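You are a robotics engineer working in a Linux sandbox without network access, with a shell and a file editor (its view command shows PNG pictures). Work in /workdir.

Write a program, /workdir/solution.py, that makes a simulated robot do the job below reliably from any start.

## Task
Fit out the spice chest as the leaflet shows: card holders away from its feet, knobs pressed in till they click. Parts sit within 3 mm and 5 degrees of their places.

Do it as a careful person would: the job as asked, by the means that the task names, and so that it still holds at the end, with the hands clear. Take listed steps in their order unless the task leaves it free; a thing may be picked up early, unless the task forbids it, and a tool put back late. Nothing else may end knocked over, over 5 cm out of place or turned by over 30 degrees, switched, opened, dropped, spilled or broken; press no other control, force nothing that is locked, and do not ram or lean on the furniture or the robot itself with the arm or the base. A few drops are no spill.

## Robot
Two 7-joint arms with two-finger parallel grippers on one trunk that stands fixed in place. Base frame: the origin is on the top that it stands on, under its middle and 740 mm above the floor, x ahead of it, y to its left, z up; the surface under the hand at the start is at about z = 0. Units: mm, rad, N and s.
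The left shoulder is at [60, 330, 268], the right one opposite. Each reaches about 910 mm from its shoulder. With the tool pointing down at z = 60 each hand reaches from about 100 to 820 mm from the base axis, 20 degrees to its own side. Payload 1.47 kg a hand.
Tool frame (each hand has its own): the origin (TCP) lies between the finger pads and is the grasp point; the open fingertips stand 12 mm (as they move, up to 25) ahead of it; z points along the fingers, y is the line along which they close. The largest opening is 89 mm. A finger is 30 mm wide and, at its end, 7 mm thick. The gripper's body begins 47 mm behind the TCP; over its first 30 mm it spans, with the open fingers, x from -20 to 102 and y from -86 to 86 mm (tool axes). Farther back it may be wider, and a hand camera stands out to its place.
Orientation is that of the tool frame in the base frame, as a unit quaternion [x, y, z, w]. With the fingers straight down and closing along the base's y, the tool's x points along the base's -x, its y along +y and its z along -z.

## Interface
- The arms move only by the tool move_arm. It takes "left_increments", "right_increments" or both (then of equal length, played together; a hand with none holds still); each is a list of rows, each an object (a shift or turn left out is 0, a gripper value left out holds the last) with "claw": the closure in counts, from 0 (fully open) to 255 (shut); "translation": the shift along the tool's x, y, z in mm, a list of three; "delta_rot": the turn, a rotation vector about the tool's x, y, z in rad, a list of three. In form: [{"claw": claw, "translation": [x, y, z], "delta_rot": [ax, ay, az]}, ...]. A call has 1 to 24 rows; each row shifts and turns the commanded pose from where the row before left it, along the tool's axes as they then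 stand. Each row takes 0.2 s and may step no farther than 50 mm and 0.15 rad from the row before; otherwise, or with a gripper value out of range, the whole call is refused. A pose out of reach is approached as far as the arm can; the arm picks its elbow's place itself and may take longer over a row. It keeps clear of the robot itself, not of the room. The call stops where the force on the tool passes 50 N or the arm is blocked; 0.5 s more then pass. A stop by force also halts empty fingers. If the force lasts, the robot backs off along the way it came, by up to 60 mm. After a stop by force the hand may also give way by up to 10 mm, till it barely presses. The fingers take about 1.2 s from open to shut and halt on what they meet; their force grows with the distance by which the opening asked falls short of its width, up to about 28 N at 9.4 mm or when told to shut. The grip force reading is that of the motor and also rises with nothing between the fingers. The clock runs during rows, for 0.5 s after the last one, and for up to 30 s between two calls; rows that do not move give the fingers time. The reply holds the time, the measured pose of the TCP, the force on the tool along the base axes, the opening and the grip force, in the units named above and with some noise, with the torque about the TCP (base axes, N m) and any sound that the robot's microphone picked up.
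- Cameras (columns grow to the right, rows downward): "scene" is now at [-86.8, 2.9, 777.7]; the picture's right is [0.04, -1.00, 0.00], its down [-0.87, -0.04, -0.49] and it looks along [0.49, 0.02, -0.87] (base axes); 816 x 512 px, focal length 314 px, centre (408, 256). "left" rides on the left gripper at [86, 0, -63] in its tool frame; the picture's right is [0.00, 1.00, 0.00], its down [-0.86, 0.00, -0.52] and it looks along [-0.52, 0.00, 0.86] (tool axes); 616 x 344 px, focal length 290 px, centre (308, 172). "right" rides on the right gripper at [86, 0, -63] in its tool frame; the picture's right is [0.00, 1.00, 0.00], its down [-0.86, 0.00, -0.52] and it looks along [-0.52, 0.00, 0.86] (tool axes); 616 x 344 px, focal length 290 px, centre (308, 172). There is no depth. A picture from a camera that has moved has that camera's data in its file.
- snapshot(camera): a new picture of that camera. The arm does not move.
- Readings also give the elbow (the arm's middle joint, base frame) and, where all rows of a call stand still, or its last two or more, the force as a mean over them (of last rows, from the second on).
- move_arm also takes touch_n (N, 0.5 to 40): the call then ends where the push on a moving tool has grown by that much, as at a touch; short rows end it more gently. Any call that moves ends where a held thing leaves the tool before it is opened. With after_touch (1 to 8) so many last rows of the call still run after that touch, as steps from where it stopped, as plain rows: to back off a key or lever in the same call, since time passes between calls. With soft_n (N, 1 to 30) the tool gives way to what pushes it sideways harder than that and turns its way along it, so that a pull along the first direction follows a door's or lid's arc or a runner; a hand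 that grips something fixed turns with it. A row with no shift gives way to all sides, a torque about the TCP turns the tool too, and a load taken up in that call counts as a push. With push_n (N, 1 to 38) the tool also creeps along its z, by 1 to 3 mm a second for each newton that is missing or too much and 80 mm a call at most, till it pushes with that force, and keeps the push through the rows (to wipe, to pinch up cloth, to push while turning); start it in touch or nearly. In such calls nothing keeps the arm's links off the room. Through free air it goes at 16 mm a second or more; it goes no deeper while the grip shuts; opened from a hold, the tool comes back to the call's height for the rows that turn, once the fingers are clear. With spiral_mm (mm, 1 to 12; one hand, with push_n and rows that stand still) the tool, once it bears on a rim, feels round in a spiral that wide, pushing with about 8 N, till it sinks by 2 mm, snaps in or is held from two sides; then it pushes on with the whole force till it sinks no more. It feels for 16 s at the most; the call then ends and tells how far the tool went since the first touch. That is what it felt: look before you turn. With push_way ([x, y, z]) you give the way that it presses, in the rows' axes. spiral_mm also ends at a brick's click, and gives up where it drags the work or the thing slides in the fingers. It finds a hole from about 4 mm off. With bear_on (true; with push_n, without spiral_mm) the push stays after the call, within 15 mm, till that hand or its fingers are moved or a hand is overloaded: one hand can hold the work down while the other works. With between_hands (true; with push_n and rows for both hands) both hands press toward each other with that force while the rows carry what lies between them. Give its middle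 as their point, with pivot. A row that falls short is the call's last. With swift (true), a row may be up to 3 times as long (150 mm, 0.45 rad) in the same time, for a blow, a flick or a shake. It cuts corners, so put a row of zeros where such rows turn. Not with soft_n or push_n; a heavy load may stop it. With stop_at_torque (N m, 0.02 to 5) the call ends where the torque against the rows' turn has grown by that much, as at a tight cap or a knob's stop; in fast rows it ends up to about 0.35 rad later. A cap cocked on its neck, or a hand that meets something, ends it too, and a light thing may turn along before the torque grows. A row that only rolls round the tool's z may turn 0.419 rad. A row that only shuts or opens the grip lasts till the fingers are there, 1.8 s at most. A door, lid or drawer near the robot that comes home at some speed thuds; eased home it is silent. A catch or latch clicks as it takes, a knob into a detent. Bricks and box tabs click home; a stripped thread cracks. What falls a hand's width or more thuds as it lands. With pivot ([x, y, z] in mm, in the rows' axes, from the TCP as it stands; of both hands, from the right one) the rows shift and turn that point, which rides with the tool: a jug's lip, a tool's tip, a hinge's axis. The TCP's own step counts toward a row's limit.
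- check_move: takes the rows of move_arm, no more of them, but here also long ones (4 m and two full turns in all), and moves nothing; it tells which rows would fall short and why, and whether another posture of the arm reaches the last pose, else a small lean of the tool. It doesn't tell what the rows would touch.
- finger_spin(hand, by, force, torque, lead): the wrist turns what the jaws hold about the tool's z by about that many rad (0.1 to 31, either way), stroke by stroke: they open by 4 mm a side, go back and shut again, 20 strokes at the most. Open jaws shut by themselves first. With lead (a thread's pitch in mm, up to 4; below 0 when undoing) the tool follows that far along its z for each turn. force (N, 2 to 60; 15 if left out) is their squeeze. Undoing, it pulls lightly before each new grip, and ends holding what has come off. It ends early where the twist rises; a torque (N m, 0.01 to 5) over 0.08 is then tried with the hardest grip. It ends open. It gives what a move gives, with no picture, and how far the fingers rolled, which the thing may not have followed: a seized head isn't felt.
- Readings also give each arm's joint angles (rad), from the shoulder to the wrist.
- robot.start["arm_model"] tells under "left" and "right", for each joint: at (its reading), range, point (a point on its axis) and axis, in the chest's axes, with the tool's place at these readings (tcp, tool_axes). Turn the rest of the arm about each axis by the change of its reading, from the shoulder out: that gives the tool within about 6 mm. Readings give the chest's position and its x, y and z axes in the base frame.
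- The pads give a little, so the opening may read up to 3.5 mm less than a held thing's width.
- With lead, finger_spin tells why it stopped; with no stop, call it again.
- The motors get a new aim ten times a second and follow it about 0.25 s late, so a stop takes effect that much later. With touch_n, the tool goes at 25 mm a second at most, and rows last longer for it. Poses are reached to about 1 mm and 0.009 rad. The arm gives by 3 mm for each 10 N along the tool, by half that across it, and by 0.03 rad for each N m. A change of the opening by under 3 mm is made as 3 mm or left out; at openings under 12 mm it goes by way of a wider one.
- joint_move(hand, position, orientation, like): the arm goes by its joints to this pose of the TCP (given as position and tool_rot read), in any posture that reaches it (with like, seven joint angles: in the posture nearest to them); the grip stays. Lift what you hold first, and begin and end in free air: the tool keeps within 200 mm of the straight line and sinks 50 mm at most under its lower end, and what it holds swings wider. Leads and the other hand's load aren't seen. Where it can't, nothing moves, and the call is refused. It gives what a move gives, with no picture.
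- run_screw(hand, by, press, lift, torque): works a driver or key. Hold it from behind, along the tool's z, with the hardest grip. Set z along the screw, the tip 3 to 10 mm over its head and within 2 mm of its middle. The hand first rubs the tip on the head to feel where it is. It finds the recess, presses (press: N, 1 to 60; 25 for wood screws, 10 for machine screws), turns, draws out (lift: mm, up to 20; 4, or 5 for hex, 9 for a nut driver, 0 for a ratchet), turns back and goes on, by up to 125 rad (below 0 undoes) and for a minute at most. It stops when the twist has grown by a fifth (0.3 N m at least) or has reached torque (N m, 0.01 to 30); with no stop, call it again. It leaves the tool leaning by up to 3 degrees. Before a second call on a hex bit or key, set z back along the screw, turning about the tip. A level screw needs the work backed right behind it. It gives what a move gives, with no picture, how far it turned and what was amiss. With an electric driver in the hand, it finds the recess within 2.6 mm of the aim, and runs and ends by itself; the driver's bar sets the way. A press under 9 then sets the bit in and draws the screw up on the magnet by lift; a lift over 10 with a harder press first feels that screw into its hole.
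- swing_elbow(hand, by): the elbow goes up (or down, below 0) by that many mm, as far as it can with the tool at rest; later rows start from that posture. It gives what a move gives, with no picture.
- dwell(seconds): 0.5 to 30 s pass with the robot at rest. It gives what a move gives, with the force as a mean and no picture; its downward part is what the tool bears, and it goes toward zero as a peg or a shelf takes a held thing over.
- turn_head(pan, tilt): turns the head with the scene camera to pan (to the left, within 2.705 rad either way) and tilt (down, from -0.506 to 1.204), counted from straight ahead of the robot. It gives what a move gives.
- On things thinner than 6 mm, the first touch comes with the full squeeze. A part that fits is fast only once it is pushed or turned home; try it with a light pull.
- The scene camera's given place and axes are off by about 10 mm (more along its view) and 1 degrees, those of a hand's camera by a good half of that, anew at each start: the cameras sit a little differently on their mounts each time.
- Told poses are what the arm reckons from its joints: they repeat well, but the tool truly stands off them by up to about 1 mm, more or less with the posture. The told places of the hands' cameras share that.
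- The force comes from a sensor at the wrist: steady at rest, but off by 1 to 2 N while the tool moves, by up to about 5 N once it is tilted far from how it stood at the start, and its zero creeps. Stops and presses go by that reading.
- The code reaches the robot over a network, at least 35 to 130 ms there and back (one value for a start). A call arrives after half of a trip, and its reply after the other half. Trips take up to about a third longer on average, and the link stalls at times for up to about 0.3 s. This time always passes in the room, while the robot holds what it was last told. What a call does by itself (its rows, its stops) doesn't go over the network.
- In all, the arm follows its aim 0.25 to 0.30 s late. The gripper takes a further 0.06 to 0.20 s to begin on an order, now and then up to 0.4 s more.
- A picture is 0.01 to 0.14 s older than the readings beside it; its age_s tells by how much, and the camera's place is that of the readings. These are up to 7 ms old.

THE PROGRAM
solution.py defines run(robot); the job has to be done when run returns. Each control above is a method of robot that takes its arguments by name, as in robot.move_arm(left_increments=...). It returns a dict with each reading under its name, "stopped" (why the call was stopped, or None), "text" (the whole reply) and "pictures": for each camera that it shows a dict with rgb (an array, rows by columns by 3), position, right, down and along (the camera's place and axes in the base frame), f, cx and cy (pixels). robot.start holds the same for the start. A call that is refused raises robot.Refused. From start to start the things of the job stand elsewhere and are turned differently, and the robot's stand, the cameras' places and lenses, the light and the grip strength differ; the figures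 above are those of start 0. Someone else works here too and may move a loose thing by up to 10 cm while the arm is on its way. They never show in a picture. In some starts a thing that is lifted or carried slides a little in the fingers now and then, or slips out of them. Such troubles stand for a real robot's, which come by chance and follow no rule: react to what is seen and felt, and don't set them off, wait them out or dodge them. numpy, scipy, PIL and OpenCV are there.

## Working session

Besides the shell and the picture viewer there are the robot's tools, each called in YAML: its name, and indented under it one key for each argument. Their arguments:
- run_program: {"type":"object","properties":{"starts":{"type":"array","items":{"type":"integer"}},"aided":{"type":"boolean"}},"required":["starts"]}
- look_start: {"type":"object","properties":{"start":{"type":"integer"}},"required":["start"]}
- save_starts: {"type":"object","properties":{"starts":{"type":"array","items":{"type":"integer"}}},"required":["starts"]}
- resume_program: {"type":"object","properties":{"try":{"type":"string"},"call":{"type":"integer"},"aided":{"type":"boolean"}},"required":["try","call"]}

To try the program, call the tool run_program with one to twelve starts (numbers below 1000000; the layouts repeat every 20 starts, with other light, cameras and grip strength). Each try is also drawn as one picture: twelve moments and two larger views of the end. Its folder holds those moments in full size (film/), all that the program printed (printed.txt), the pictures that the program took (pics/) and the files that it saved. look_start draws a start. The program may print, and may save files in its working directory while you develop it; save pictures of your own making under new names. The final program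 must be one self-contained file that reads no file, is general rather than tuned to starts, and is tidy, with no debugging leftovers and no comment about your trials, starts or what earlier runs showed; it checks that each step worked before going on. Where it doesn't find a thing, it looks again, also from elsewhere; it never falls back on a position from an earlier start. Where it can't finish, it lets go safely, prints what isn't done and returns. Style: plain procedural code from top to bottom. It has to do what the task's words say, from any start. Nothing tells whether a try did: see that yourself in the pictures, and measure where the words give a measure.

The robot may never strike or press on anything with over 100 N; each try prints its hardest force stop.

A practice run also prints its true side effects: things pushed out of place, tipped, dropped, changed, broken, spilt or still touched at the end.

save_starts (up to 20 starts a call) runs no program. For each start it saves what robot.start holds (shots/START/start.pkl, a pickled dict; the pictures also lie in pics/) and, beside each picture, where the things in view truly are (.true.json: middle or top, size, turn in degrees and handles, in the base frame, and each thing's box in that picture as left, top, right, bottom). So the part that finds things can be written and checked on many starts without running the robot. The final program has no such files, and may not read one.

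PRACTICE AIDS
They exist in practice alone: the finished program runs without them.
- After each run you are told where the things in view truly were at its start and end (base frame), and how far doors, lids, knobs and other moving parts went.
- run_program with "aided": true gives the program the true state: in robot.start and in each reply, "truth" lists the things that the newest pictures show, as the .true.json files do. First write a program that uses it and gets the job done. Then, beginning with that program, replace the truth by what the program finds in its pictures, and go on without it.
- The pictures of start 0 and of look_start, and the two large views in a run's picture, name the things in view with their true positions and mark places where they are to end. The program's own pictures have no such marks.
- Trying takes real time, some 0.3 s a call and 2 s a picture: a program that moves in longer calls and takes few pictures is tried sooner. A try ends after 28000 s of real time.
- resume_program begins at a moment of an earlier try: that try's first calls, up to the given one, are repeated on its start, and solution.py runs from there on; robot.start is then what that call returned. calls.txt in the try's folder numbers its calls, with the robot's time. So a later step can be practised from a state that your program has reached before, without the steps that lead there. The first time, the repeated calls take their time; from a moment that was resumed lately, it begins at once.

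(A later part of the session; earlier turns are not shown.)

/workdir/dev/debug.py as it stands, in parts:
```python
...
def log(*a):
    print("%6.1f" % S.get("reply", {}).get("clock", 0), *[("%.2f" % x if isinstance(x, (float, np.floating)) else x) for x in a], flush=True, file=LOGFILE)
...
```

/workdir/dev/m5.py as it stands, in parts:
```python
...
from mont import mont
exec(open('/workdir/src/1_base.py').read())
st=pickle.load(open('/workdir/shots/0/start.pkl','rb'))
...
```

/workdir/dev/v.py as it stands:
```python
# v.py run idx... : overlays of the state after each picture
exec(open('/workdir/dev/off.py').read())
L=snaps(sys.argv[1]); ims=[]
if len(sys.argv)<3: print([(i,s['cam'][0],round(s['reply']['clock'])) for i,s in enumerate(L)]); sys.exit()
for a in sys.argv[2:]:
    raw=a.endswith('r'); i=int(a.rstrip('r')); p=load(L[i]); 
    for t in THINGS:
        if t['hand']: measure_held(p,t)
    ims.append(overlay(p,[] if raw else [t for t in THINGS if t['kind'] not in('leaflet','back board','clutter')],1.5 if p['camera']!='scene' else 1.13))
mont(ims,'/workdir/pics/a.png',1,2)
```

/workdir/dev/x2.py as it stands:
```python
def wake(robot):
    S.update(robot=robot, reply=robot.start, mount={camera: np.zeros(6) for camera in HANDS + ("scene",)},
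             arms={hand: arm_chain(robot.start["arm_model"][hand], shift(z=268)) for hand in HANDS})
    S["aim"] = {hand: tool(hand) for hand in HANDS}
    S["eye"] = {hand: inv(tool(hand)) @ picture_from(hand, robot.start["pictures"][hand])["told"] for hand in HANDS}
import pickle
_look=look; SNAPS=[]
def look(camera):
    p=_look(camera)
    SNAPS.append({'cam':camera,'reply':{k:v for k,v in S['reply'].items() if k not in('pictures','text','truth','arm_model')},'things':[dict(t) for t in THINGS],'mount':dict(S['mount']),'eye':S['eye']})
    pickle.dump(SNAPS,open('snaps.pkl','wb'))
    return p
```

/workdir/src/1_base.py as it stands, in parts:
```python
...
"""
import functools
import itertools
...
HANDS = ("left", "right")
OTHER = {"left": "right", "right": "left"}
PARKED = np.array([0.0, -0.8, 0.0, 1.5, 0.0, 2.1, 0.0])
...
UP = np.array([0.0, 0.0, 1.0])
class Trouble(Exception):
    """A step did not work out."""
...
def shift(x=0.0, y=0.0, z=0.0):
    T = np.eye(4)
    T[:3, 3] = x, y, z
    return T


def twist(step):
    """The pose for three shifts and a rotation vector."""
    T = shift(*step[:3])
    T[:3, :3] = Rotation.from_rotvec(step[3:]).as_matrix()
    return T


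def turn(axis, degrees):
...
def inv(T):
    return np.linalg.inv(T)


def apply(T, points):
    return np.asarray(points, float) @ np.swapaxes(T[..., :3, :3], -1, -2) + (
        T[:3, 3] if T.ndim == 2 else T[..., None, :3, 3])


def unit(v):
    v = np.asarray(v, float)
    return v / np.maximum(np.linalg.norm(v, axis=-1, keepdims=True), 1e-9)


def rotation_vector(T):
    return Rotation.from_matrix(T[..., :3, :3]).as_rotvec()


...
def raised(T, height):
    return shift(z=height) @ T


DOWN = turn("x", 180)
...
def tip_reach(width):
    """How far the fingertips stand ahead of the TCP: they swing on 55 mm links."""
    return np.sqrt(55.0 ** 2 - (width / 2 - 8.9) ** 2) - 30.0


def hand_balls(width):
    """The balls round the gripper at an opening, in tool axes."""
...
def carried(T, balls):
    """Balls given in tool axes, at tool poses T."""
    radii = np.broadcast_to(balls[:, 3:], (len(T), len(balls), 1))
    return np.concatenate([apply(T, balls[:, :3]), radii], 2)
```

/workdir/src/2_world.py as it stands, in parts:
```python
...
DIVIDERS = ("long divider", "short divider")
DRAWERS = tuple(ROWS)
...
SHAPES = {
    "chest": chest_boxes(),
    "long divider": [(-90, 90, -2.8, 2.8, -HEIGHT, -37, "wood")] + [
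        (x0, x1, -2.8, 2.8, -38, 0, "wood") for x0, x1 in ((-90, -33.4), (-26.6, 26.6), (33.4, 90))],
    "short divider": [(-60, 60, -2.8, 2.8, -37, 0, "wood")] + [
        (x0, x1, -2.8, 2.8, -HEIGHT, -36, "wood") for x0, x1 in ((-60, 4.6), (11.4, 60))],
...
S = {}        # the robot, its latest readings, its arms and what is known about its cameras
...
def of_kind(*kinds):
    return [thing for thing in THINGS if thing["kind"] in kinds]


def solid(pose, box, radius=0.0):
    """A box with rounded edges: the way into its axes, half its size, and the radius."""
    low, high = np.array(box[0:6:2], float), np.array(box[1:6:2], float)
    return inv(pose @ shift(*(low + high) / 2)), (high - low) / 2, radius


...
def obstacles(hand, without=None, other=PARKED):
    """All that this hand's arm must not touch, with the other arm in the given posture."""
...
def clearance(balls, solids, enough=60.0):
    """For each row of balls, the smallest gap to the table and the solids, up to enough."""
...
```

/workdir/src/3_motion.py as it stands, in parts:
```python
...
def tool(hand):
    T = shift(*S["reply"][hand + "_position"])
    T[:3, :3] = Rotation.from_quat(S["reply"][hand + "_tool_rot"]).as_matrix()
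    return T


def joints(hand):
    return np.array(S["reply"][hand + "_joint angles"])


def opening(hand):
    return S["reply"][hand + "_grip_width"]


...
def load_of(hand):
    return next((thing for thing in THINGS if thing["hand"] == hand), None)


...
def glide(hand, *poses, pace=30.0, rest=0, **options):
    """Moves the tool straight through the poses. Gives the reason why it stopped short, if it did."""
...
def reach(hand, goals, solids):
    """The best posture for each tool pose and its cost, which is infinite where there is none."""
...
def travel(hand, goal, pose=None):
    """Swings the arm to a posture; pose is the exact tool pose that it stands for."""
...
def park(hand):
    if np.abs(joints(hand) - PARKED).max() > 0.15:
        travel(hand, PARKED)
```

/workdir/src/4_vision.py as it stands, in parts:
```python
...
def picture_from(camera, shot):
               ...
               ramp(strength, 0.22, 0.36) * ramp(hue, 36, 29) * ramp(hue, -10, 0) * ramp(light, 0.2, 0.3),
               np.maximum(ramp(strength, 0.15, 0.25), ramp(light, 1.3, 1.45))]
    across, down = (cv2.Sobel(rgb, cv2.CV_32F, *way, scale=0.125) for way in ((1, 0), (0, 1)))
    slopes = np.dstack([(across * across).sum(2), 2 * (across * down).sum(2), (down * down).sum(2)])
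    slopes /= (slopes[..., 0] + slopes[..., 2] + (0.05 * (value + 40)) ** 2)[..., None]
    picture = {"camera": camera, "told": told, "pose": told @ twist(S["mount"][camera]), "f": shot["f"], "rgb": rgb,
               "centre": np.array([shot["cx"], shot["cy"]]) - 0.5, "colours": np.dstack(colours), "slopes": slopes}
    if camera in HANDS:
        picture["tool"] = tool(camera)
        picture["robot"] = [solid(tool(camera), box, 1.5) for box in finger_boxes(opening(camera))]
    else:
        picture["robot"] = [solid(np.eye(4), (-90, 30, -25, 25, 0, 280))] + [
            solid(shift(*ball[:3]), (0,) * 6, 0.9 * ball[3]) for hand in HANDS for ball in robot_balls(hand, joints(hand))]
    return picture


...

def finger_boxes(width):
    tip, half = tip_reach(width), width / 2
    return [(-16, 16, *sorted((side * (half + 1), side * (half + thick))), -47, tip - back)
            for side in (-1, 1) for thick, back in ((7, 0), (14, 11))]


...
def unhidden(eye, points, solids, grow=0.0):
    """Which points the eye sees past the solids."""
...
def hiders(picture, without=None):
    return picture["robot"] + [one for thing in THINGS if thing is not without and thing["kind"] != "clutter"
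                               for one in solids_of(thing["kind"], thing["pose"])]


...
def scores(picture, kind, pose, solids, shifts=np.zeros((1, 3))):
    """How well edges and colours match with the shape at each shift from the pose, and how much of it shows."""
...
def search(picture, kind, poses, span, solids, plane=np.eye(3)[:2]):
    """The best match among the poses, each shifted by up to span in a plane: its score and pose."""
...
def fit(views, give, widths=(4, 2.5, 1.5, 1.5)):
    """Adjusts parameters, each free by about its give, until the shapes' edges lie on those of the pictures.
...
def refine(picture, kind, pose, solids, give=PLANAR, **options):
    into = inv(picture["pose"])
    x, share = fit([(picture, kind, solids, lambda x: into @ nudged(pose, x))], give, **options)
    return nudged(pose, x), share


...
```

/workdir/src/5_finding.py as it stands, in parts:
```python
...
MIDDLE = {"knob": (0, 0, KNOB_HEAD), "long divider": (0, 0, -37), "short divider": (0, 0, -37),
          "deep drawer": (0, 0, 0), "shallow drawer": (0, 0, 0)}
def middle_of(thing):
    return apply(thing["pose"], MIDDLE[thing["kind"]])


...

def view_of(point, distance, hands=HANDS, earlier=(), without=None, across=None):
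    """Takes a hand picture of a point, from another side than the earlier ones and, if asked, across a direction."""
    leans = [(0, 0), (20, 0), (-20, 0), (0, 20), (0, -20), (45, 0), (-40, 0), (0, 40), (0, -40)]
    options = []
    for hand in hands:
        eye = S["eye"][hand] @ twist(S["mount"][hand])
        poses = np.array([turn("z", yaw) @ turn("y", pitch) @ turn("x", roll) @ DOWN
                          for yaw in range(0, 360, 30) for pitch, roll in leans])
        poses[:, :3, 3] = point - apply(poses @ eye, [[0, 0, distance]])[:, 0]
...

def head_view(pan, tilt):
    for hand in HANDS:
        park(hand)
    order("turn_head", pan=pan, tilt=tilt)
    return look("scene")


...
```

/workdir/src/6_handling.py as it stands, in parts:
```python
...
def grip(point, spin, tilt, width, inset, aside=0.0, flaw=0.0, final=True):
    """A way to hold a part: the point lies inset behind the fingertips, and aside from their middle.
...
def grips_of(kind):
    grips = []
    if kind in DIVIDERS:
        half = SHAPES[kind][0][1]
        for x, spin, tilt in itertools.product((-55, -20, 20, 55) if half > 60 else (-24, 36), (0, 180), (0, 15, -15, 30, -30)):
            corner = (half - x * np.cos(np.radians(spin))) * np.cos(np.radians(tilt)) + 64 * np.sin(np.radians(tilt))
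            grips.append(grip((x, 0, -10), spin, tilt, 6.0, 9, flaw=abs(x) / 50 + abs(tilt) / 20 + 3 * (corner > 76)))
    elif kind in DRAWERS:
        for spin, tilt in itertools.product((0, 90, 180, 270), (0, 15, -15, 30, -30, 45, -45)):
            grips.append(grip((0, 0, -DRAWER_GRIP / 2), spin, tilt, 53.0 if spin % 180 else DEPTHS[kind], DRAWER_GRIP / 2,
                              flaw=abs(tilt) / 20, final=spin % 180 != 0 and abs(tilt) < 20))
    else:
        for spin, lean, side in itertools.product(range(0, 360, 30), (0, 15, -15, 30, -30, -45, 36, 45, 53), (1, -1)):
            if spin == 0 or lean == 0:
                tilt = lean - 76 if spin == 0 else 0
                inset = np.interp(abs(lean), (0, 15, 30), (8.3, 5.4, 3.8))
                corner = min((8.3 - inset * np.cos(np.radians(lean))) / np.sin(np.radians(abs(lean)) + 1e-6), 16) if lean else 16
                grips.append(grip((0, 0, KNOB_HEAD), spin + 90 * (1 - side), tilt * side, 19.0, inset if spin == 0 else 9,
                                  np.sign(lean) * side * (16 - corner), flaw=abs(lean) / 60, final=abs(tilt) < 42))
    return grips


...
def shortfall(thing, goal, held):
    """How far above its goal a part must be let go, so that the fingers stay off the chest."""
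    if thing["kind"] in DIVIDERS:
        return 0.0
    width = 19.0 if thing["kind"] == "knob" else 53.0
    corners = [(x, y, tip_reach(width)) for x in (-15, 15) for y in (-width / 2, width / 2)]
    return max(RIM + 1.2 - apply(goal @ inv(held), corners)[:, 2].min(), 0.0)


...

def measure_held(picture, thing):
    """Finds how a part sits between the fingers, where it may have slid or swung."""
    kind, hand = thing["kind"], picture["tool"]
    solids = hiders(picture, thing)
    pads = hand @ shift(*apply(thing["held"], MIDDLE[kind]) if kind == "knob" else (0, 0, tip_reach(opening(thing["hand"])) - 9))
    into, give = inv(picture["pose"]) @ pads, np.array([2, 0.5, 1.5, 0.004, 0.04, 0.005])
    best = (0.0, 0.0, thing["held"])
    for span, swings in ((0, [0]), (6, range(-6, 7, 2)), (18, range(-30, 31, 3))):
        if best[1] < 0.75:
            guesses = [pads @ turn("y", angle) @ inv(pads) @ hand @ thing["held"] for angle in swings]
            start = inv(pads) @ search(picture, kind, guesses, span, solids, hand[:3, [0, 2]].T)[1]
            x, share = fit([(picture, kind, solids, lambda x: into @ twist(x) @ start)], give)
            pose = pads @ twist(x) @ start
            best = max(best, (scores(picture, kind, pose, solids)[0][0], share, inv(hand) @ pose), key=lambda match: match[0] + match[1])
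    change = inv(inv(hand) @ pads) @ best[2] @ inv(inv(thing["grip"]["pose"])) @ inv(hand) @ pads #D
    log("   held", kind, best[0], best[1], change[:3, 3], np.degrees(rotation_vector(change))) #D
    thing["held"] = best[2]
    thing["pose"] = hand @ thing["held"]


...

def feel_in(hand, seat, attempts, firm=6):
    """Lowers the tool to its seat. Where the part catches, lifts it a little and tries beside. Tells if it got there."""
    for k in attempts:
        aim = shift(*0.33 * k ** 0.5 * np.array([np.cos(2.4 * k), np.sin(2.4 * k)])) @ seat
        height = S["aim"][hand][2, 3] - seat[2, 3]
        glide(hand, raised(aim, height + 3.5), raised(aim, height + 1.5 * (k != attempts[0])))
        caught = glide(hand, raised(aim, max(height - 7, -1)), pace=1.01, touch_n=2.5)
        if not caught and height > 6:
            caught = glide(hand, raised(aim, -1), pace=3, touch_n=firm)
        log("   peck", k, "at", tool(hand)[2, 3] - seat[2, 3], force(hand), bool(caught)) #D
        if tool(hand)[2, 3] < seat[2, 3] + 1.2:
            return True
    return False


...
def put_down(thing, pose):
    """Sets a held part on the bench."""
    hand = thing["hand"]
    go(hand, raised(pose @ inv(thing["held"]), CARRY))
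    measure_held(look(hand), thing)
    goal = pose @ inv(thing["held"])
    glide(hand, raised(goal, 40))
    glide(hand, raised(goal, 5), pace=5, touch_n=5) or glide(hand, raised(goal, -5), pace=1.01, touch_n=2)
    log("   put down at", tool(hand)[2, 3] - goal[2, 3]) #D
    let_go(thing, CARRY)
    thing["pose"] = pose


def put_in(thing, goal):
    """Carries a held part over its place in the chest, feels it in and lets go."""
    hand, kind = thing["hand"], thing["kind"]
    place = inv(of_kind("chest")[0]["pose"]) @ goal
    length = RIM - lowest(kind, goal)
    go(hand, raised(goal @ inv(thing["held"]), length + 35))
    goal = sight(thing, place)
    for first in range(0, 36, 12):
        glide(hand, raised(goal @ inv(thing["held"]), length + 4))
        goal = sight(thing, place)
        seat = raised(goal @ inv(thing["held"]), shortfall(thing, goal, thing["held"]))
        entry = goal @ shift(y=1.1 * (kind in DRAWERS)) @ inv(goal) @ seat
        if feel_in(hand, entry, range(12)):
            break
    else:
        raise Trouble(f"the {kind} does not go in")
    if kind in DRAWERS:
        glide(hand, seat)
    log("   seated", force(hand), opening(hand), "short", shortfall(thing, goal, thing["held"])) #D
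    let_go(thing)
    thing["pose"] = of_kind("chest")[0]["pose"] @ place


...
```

View /workdir/pics/a.png

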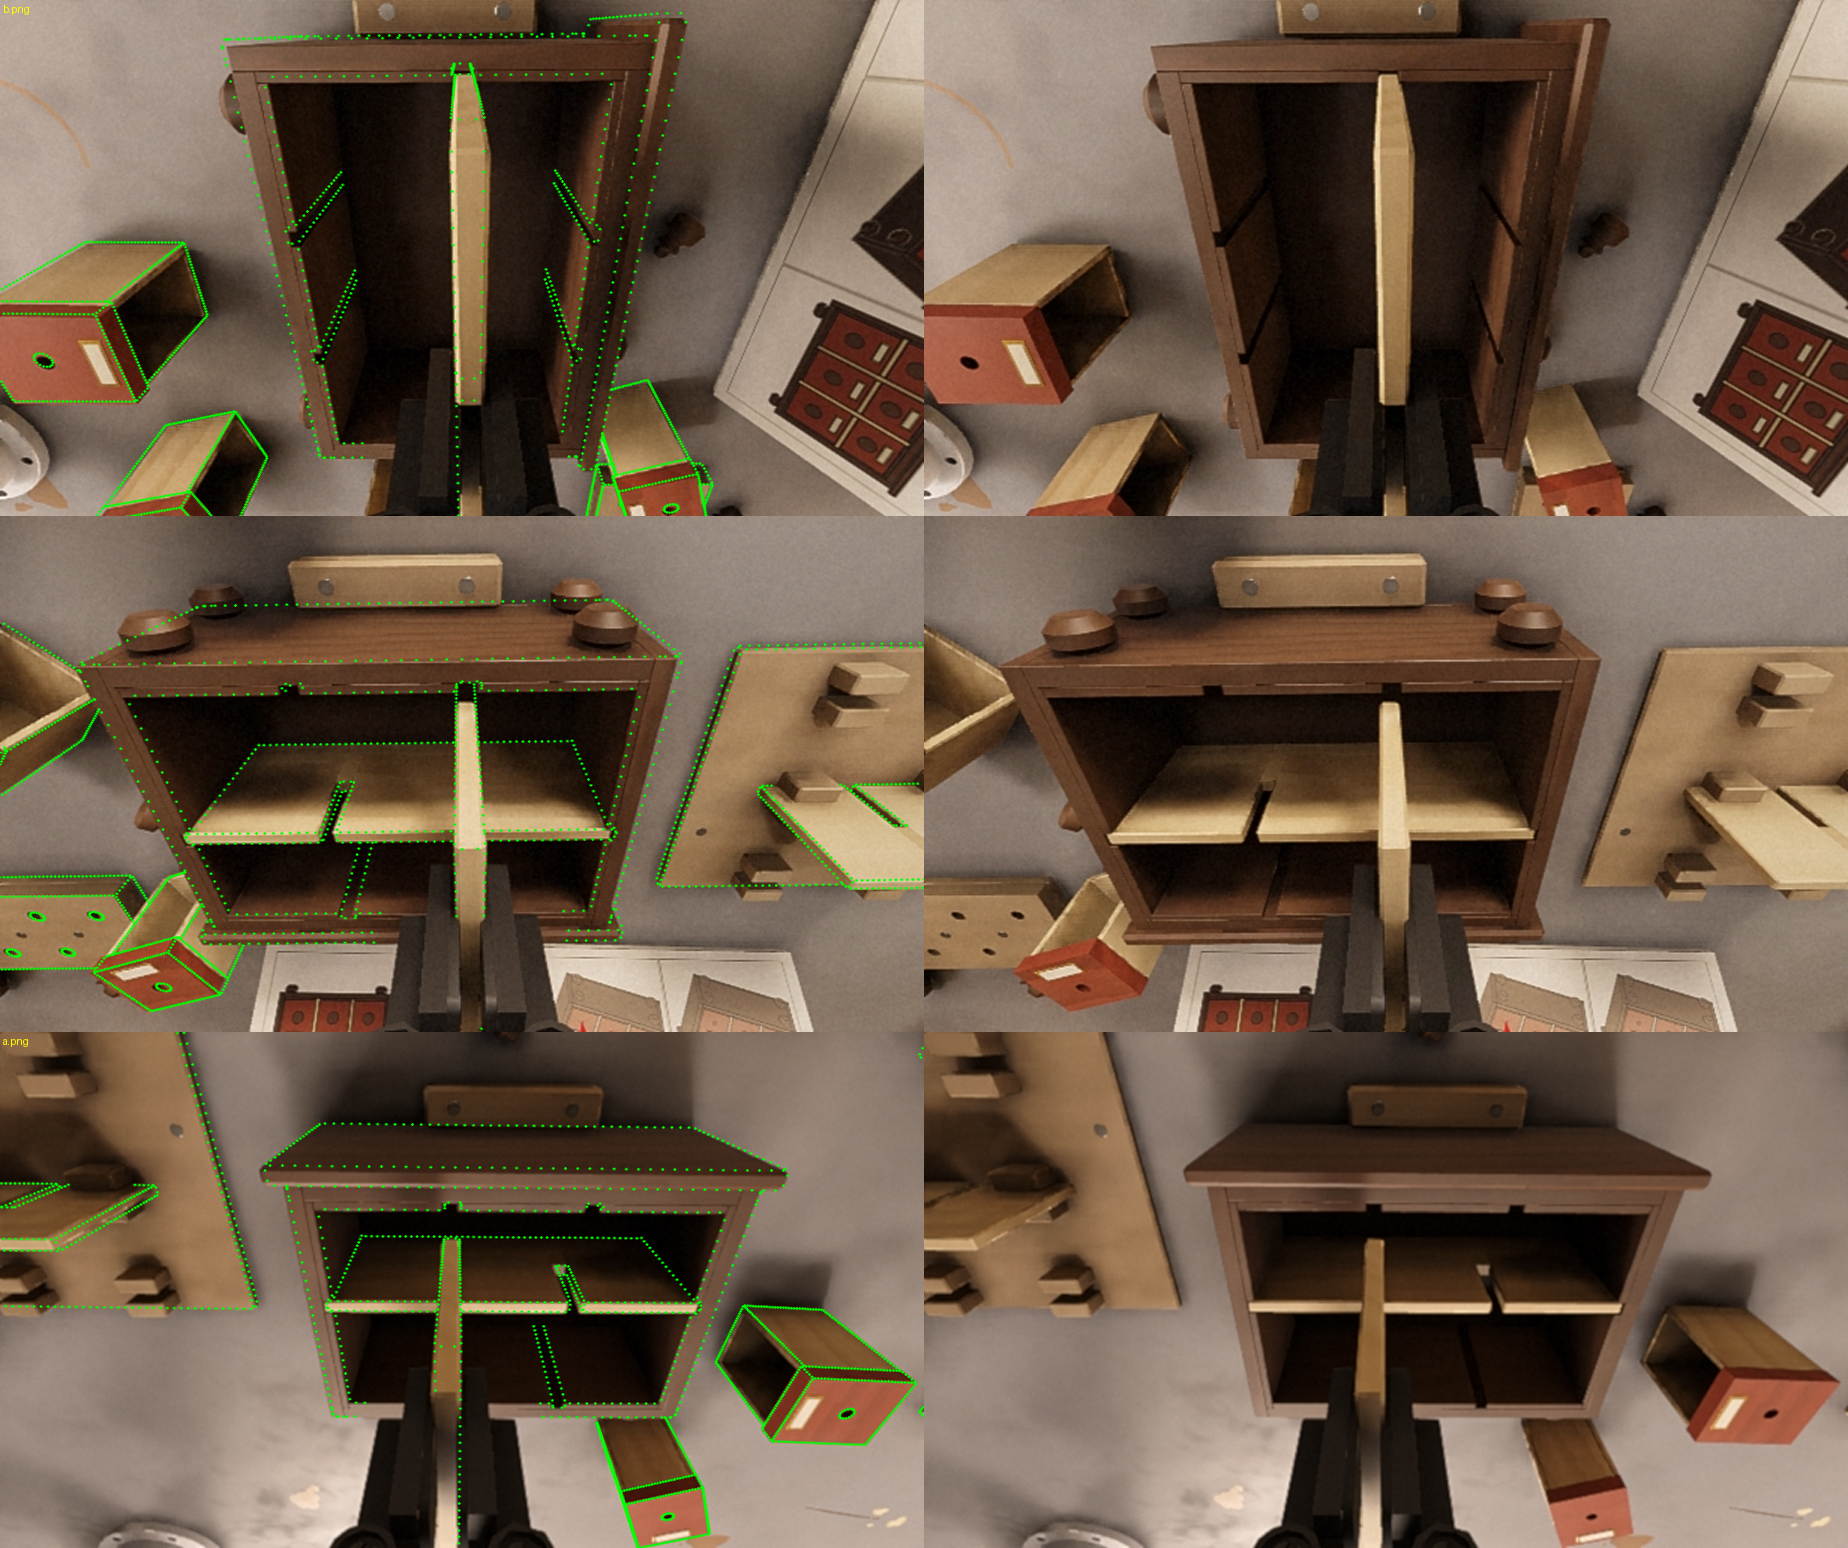

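```bash
cd /workdir && python3 - <<'E'
p='src/4_vision.py'; s=open(p).read()
s=s.replace('''        picture["tool"] = tool(camera)
        picture["robot"] = [solid(tool(camera), box, 1.5) for box in finger_boxes(opening(camera))]
''','''        picture["robot"] = hand_solids(camera)[:4] + hand_solids(OTHER[camera])
''')
s=s.replace('''def finger_boxes(width):
    tip, half = tip_reach(width), width / 2
    return [(-16, 16, *sorted((side * (half + 1), side * (half + thick))), -47, tip - back)
            for side in (-1, 1) for thick, back in ((7, 0), (14, 11))]
''','''def hand_solids(hand):
    """What a hand hides in a picture: its fingers, then its body and its camera."""
    tip, half = tip_reach(opening(hand)), opening(hand) / 2
    boxes = [(-16, 16, *sorted((side * (half + 1), side * (half + thick))), -47, tip - back)
             for side in (-1, 1) for thick, back in ((7, 0), (14, 11))]
    boxes += [(-14, 14, -half - 48, half + 48, -70, tip - 48), (-45, 45, -55, 55, -260, -47), (45, 113, -17, 17, -115, -65)]
    return [solid(tool(hand), box, 1.5) for box in boxes]
''')
open(p,'w').write(s)
p='src/5_finding.py'; s=open(p).read()
a=s.index('def view_of'); b=s.index('def head_view')
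s=s[:a]+'''def view_of(point, distance, hands=HANDS, earlier=(), without=None, across=None, slope=60):
    """Takes a hand picture of a point from about this slope, from another side than the earlier pictures.

    If asked, it looks across a given direction. The other arm parks, unless it holds a part.
    """
    leans = [(0, 0), (20, 0), (-20, 0), (0, 20), (0, -20), (30, 0), (30, 25), (30, -25), (-40, 0), (0, 40), (0, -40), (-80, 0)]
    options = []
    for hand in hands:
        eye, busy = S["eye"][hand] @ twist(S["mount"][hand]), load_of(OTHER[hand])
        poses = np.array([turn("z", yaw) @ turn("y", pitch) @ turn("x", roll) @ DOWN
                          for yaw in range(0, 360, 30) for pitch, roll in leans])
        poses[:, :3, 3] = point - apply(poses @ eye, [[0, 0, distance]])[:, 0]
        cameras, solids = poses @ eye, obstacles(hand, other=joints(OTHER[hand]) if busy else PARKED)
        q, cost = reach(hand, poses, solids)
        cost[clearance(carried(poses, hand_balls(opening(hand))), solids) < 25] = np.inf
        cost += (np.maximum(np.abs(np.degrees(np.arcsin(-cameras[:, 2, 2])) - slope) - 8, 0) / 15
                 + 0.15 * np.abs(q - joints(hand)).max(1) + 1.5 * (1 + poses[:, 2, 2]))
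        for picture in earlier:
            cost += 4 * np.exp(-np.linalg.norm(rotation_vector(inv(picture["pose"]) @ cameras), axis=1) ** 2)
        if across is not None:
            cost += 4 * (unit(cameras[:, :2, 2]) @ across[:2]) ** 2
        around = point + 12 * np.array([[1, 0, 0], [-1, 0, 0], [0, 1, 0], [0, -1, 0]])
        screens = hiders({"robot": hand_solids(OTHER[hand]) if busy else []}, without)
        for k in np.argsort(cost)[:30]:
            hidden = 1 - unhidden(cameras[k, :3, 3], around, screens).mean()
            options.append((cost[k] + 4 * hidden, hand, q[k], poses[k]))
    for cost, hand, q, pose in sorted(options, key=lambda option: option[0])[:4]:
        if np.isfinite(cost):
            with contextlib.suppress(Trouble):
                if not load_of(OTHER[hand]):
                    park(OTHER[hand])
                travel(hand, q, pose)
                return look(hand)
            log("   view failed") #D
    raise Trouble("no view of that place")


'''+s[b:]
open(p,'w').write(s)
p='src/1_base.py'; s=open(p).read()
s=s.replace('import functools','import contextlib\nimport functools')
open(p,'w').write(s)
p='src/6_handling.py'; s=open(p).read()
a=s.index('        half = SHAPES[kind][0][1]'); b=s.index('    elif kind in DRAWERS')
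s=s[:a]+'''        for x, spin, tilt in itertools.product((0, -25, 25), (0, 180), (0, 15, -15, 30, -30)):
            grips.append(grip((x, 0, -12), spin, tilt, 6.0, 12, flaw=abs(x) / 10 + abs(tilt) / 20))
'''+s[b:]
s=s.replace('''    if thing["kind"] in DIVIDERS:
        return 0.0
    width = 19.0 if thing["kind"] == "knob" else 53.0
''','''    if thing["kind"] == "long divider":
        return 0.0
    width = {"short divider": 6.0, "knob": 19.0}.get(thing["kind"], 53.0)
''')
a=s.index('def measure_held'); b=s.index('def feel_in')
s=s[:a]+'''def measure_held(pictures, thing):
    """Finds how a part sits between the fingers, where it may have slid or swung. The first picture leads."""
    kind, hand = thing["kind"], tool(thing["hand"])
    solids = [hiders(picture, thing) for picture in pictures]
    pads = hand @ shift(*apply(thing["held"], MIDDLE[kind]) if kind == "knob" else (0, 0, tip_reach(opening(thing["hand"])) - 9))
    best = (0.0, 0.0, thing["held"])
    for span, swings in ((0, [0]), (6, range(-6, 7, 2)), (20, range(-30, 31, 3))):
        if best[1] < 0.78:
            guesses = [pads @ turn("y", angle) @ inv(pads) @ hand @ thing["held"] for angle in swings]
            start = inv(pads) @ search(pictures[0], kind, guesses, span, solids[0], hand[:3, [0, 2]].T)[1]
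            x, share = fit([(picture, kind, screens, lambda x, into=inv(picture["pose"]) @ pads: into @ twist(x) @ start)
                            for picture, screens in zip(pictures, solids)], np.array([2, 0.4, 1.5, 0.004, 0.04, 0.004]))
            pose = pads @ twist(x) @ start
            best = max(best, (scores(pictures[0], kind, pose, solids[0])[0][0], share, inv(hand) @ pose),
                       key=lambda match: match[0] + match[1])
    change = inv(inv(hand) @ pads) @ best[2] @ inv(inv(thing["grip"]["pose"])) @ inv(hand) @ pads #D
    log("   held", kind, best[0], best[1], change[:3, 3], np.degrees(rotation_vector(change))) #D
    thing["held"] = best[2]
    thing["pose"] = hand @ thing["held"]


def chest_in(picture):
    """The chest's pose as this picture shows it, which is what counts for the arm that took it."""
    chest = of_kind("chest")[0]
    solids = hiders(picture, chest)
    best = (0.0, chest["pose"])
    for span in (0, 5):
        if best[0] < 0.75:
            guess = search(picture, "chest", [chest["pose"]], span, solids)[1]
            best = max(best, refine(picture, "chest", guess, solids, np.array([2, 2, 1, 0.003, 0.003, 0.004]))[::-1],
                       key=lambda match: match[0])
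    log("   chest", best[0], (inv(chest["pose"]) @ best[1])[:3, 3], np.degrees(rotation_vector(inv(chest["pose"]) @ best[1]))) #D
    return best[1]


def sight(thing, place):
    """Measures the held part against the chest. Gives the pose of the part's place as seen from here.

    A divider shows only its edge to the hand that holds it, so the other hand looks at its face.
    """
    hand = thing["hand"]
    pictures = [look(hand)]
    chest = chest_in(pictures[0])
    if thing["kind"] in DIVIDERS:
        side = view_of(middle_of(thing) - 25 * UP, 290, [OTHER[hand]], without=thing, across=thing["pose"][:3, 0], slope=35)
        side["pose"] = chest @ inv(chest_in(side)) @ side["pose"]
        pictures.insert(0, side)
        park(OTHER[hand])
    measure_held(pictures, thing)
    return chest @ place


'''+s[b:]
s=s.replace('measure_held(look(hand), thing)','measure_held([look(hand)], thing)')
s=s.replace('''    goal = sight(thing, place)
    for first in range(0, 36, 12):
        glide(hand, raised(goal @ inv(thing["held"]), length + 4))
        goal = sight(thing, place)
''','''    for first in range(0, 36, 12):
        glide(hand, raised(goal @ inv(thing["held"]), length + 22))
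        goal = sight(thing, place)
        glide(hand, raised(goal @ inv(thing["held"]), length + 4))
''')
s=s.replace('''    if kind in DRAWERS:
        glide(hand, seat)''','''    if kind in DRAWERS:
        glide(hand, shift(*(seat - entry)[:3, 3]) @ S["aim"][hand])''')
open(p,'w').write(s)
p='dev/v.py'; s=open(p).read()
s=s.replace("if t['hand']: measure_held(p,t)","if t['hand'] and not raw: measure_held([p],t)")
open(p,'w').write(s)
E
python3 dev/build.py dev/x2.py dev/x3.py
```

```text
1406 lines
```

run_program:
  starts: [0,2]

```text
start 0: the program ran to its end; ended at 457 s after 287 calls; force stops 0; side effects: none; picture: runs/017_start0/film.png
truly, at the start (base frame, mm): long divider middle [714.0, 297.0, 43.0], turned -135.0 degrees; short divider middle [622.0, 389.0, 43.0], turned -135.0 degrees; short divider middle [668.0, 343.0, 43.0], turned -135.0 degrees; deep drawer middle [295.0, 290.0, 37.0], turned -136.0 degrees; deep drawer middle [195.0, 184.0, 37.0], turned -120.0 degrees; deep drawer middle [129.0, 52.0, 37.0], turned -106.0 degrees; shallow drawer middle [310.0, -199.0, 37.0], turned -149.0 degrees; shallow drawer middle [294.0, 68.0, 37.0], turned 0.0 degrees; shallow drawer middle [433.0, -13.0, 37.0], turned 65.0 degrees; turned knob middle [541.0, 90.0, 8.0], turned 148.0 degrees; turned knob middle [356.0, -253.0, 8.0], turned -22.0 degrees; turned knob middle [180.0, -125.0, 8.0], turned 42.0 degrees; turned knob middle [465.0, 59.0, 8.0], turned 165.0 degrees; turned knob middle [423.0, -172.0, 8.0], turned -123.0 degrees; turned knob middle [380.0, 33.0, 8.0], turned 55.0 degrees; spice chest middle [451.0, 185.0, 42.0], turned -135.0 degrees
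truly, at the end (base frame, mm): long divider middle [458.0, 179.0, 42.0], turned -135.0 degrees; short divider middle [474.0, 205.0, 42.0], turned -45.0 degrees; short divider middle [432.0, 163.0, 42.0], turned -45.0 degrees; deep drawer middle [477.0, 245.0, 42.0], turned -135.0 degrees; deep drawer middle [392.0, 160.0, 42.0], turned -135.0 degrees; deep drawer middle [435.0, 203.0, 42.0], turned -135.0 degrees; shallow drawer middle [434.0, 118.0, 42.0], turned -135.0 degrees; shallow drawer middle [519.0, 202.0, 42.0], turned -135.0 degrees; shallow drawer middle [477.0, 160.0, 42.0], turned -135.0 degrees; turned knob middle [541.0, 90.0, 8.0], turned 148.0 degrees; turned knob middle [356.0, -253.0, 8.0], turned -22.0 degrees; turned knob middle [180.0, -125.0, 8.0], turned 42.0 degrees; turned knob middle [465.0, 59.0, 8.0], turned 165.0 degrees; turned knob middle [423.0, -172.0, 8.0], turned -123.0 degrees; turned knob middle [380.0, 33.0, 8.0], turned 55.0 degrees

start 2: the program ran to its end; ended at 453 s after 274 calls; force stops 0; side effects: none; picture: runs/017_start2/film.png
truly, at the start (base frame, mm): long divider middle [135.0, 145.0, 43.0], turned 0.0 degrees; short divider middle [135.0, 15.0, 43.0], turned 0.0 degrees; short divider middle [135.0, 80.0, 43.0], turned 0.0 degrees; deep drawer middle [526.0, -139.0, 37.0], turned -158.0 degrees; deep drawer middle [599.0, -30.0, 37.0], turned 88.0 degrees; deep drawer middle [847.0, 216.0, 37.0], turned -87.0 degrees; shallow drawer middle [683.0, 316.0, 37.0], turned 11.0 degrees; shallow drawer middle [785.0, -86.0, 37.0], turned -4.0 degrees; shallow drawer middle [760.0, 16.0, 37.0], turned 133.0 degrees; turned knob middle [390.0, 167.0, 8.0], turned -86.0 degrees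; turned knob middle [561.0, 186.0, 8.0], turned 169.0 degrees; turned knob middle [762.0, 163.0, 8.0], turned 18.0 degrees; turned knob middle [291.0, 198.0, 8.0], turned 153.0 degrees; turned knob middle [677.0, 126.0, 8.0], turned 66.0 degrees; turned knob middle [842.0, 124.0, 8.0], turned 84.0 degrees; leaflet middle [394.0, 341.0, 133.0], turned 2.0 degrees
truly, at the end (base frame, mm): long divider middle [400.0, 48.0, 42.0], turned 0.0 degrees; short divider middle [370.0, 40.0, 42.0], turned 90.0 degrees; short divider middle [430.0, 40.0, 42.0], turned 90.0 degrees; deep drawer middle [340.0, 14.0, 42.0], turned 0.0 degrees; deep drawer middle [400.0, 13.0, 42.0], turned 0.0 degrees; deep drawer middle [460.0, 14.0, 42.0], turned 0.0 degrees; shallow drawer middle [747.0, 332.0, 30.0], turned -74.0 degrees; shallow drawer middle [785.0, -86.0, 37.0], turned -4.0 degrees; shallow drawer middle [340.0, 73.0, 42.0], turned 0.0 degrees; turned knob middle [390.0, 167.0, 8.0], turned -86.0 degrees; turned knob middle [561.0, 186.0, 8.0], turned 169.0 degrees; turned knob middle [291.0, 198.0, 8.0], turned 153.0 degrees; turned knob middle [677.0, 126.0, 8.0], turned 66.0 degrees; leaflet middle [394.0, 341.0, 133.0], turned 2.0 degrees; grain filler tin middle [980.0, 370.0, 45.0], turned 24.0 degrees; spice chest middle [400.0, 38.0, 42.0], turned 0.0 degrees
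TROUBLE the shallow drawer slipped out of the fingers
```

```bash
cd /workdir; wc -l src/*.py dev/*.py
```

```text
   205 src/1_base.py
   129 src/2_world.py
   185 src/3_motion.py
   294 src/4_vision.py
   250 src/5_finding.py
   282 src/6_handling.py
    73 dev/base0.py
    17 dev/build.py
    23 dev/c1.py
    20 dev/debug.py
    52 dev/dims.py
    57 dev/f1.py
    29 dev/m1.py
    41 dev/m2.py
    40 dev/m3.py
    20 dev/m4.py
    22 dev/m5.py
    12 dev/mont.py
    39 dev/off.py
    18 dev/t1.py
    12 dev/t2.py
     6 dev/t3.py
    17 dev/t4.py
    18 dev/t5.py
    34 dev/t6.py
    10 dev/v.py
    77 dev/vis0.py
    39 dev/x0.py
    15 dev/x1.py
    12 dev/x2.py
    25 dev/x3.py
  2073 total
```

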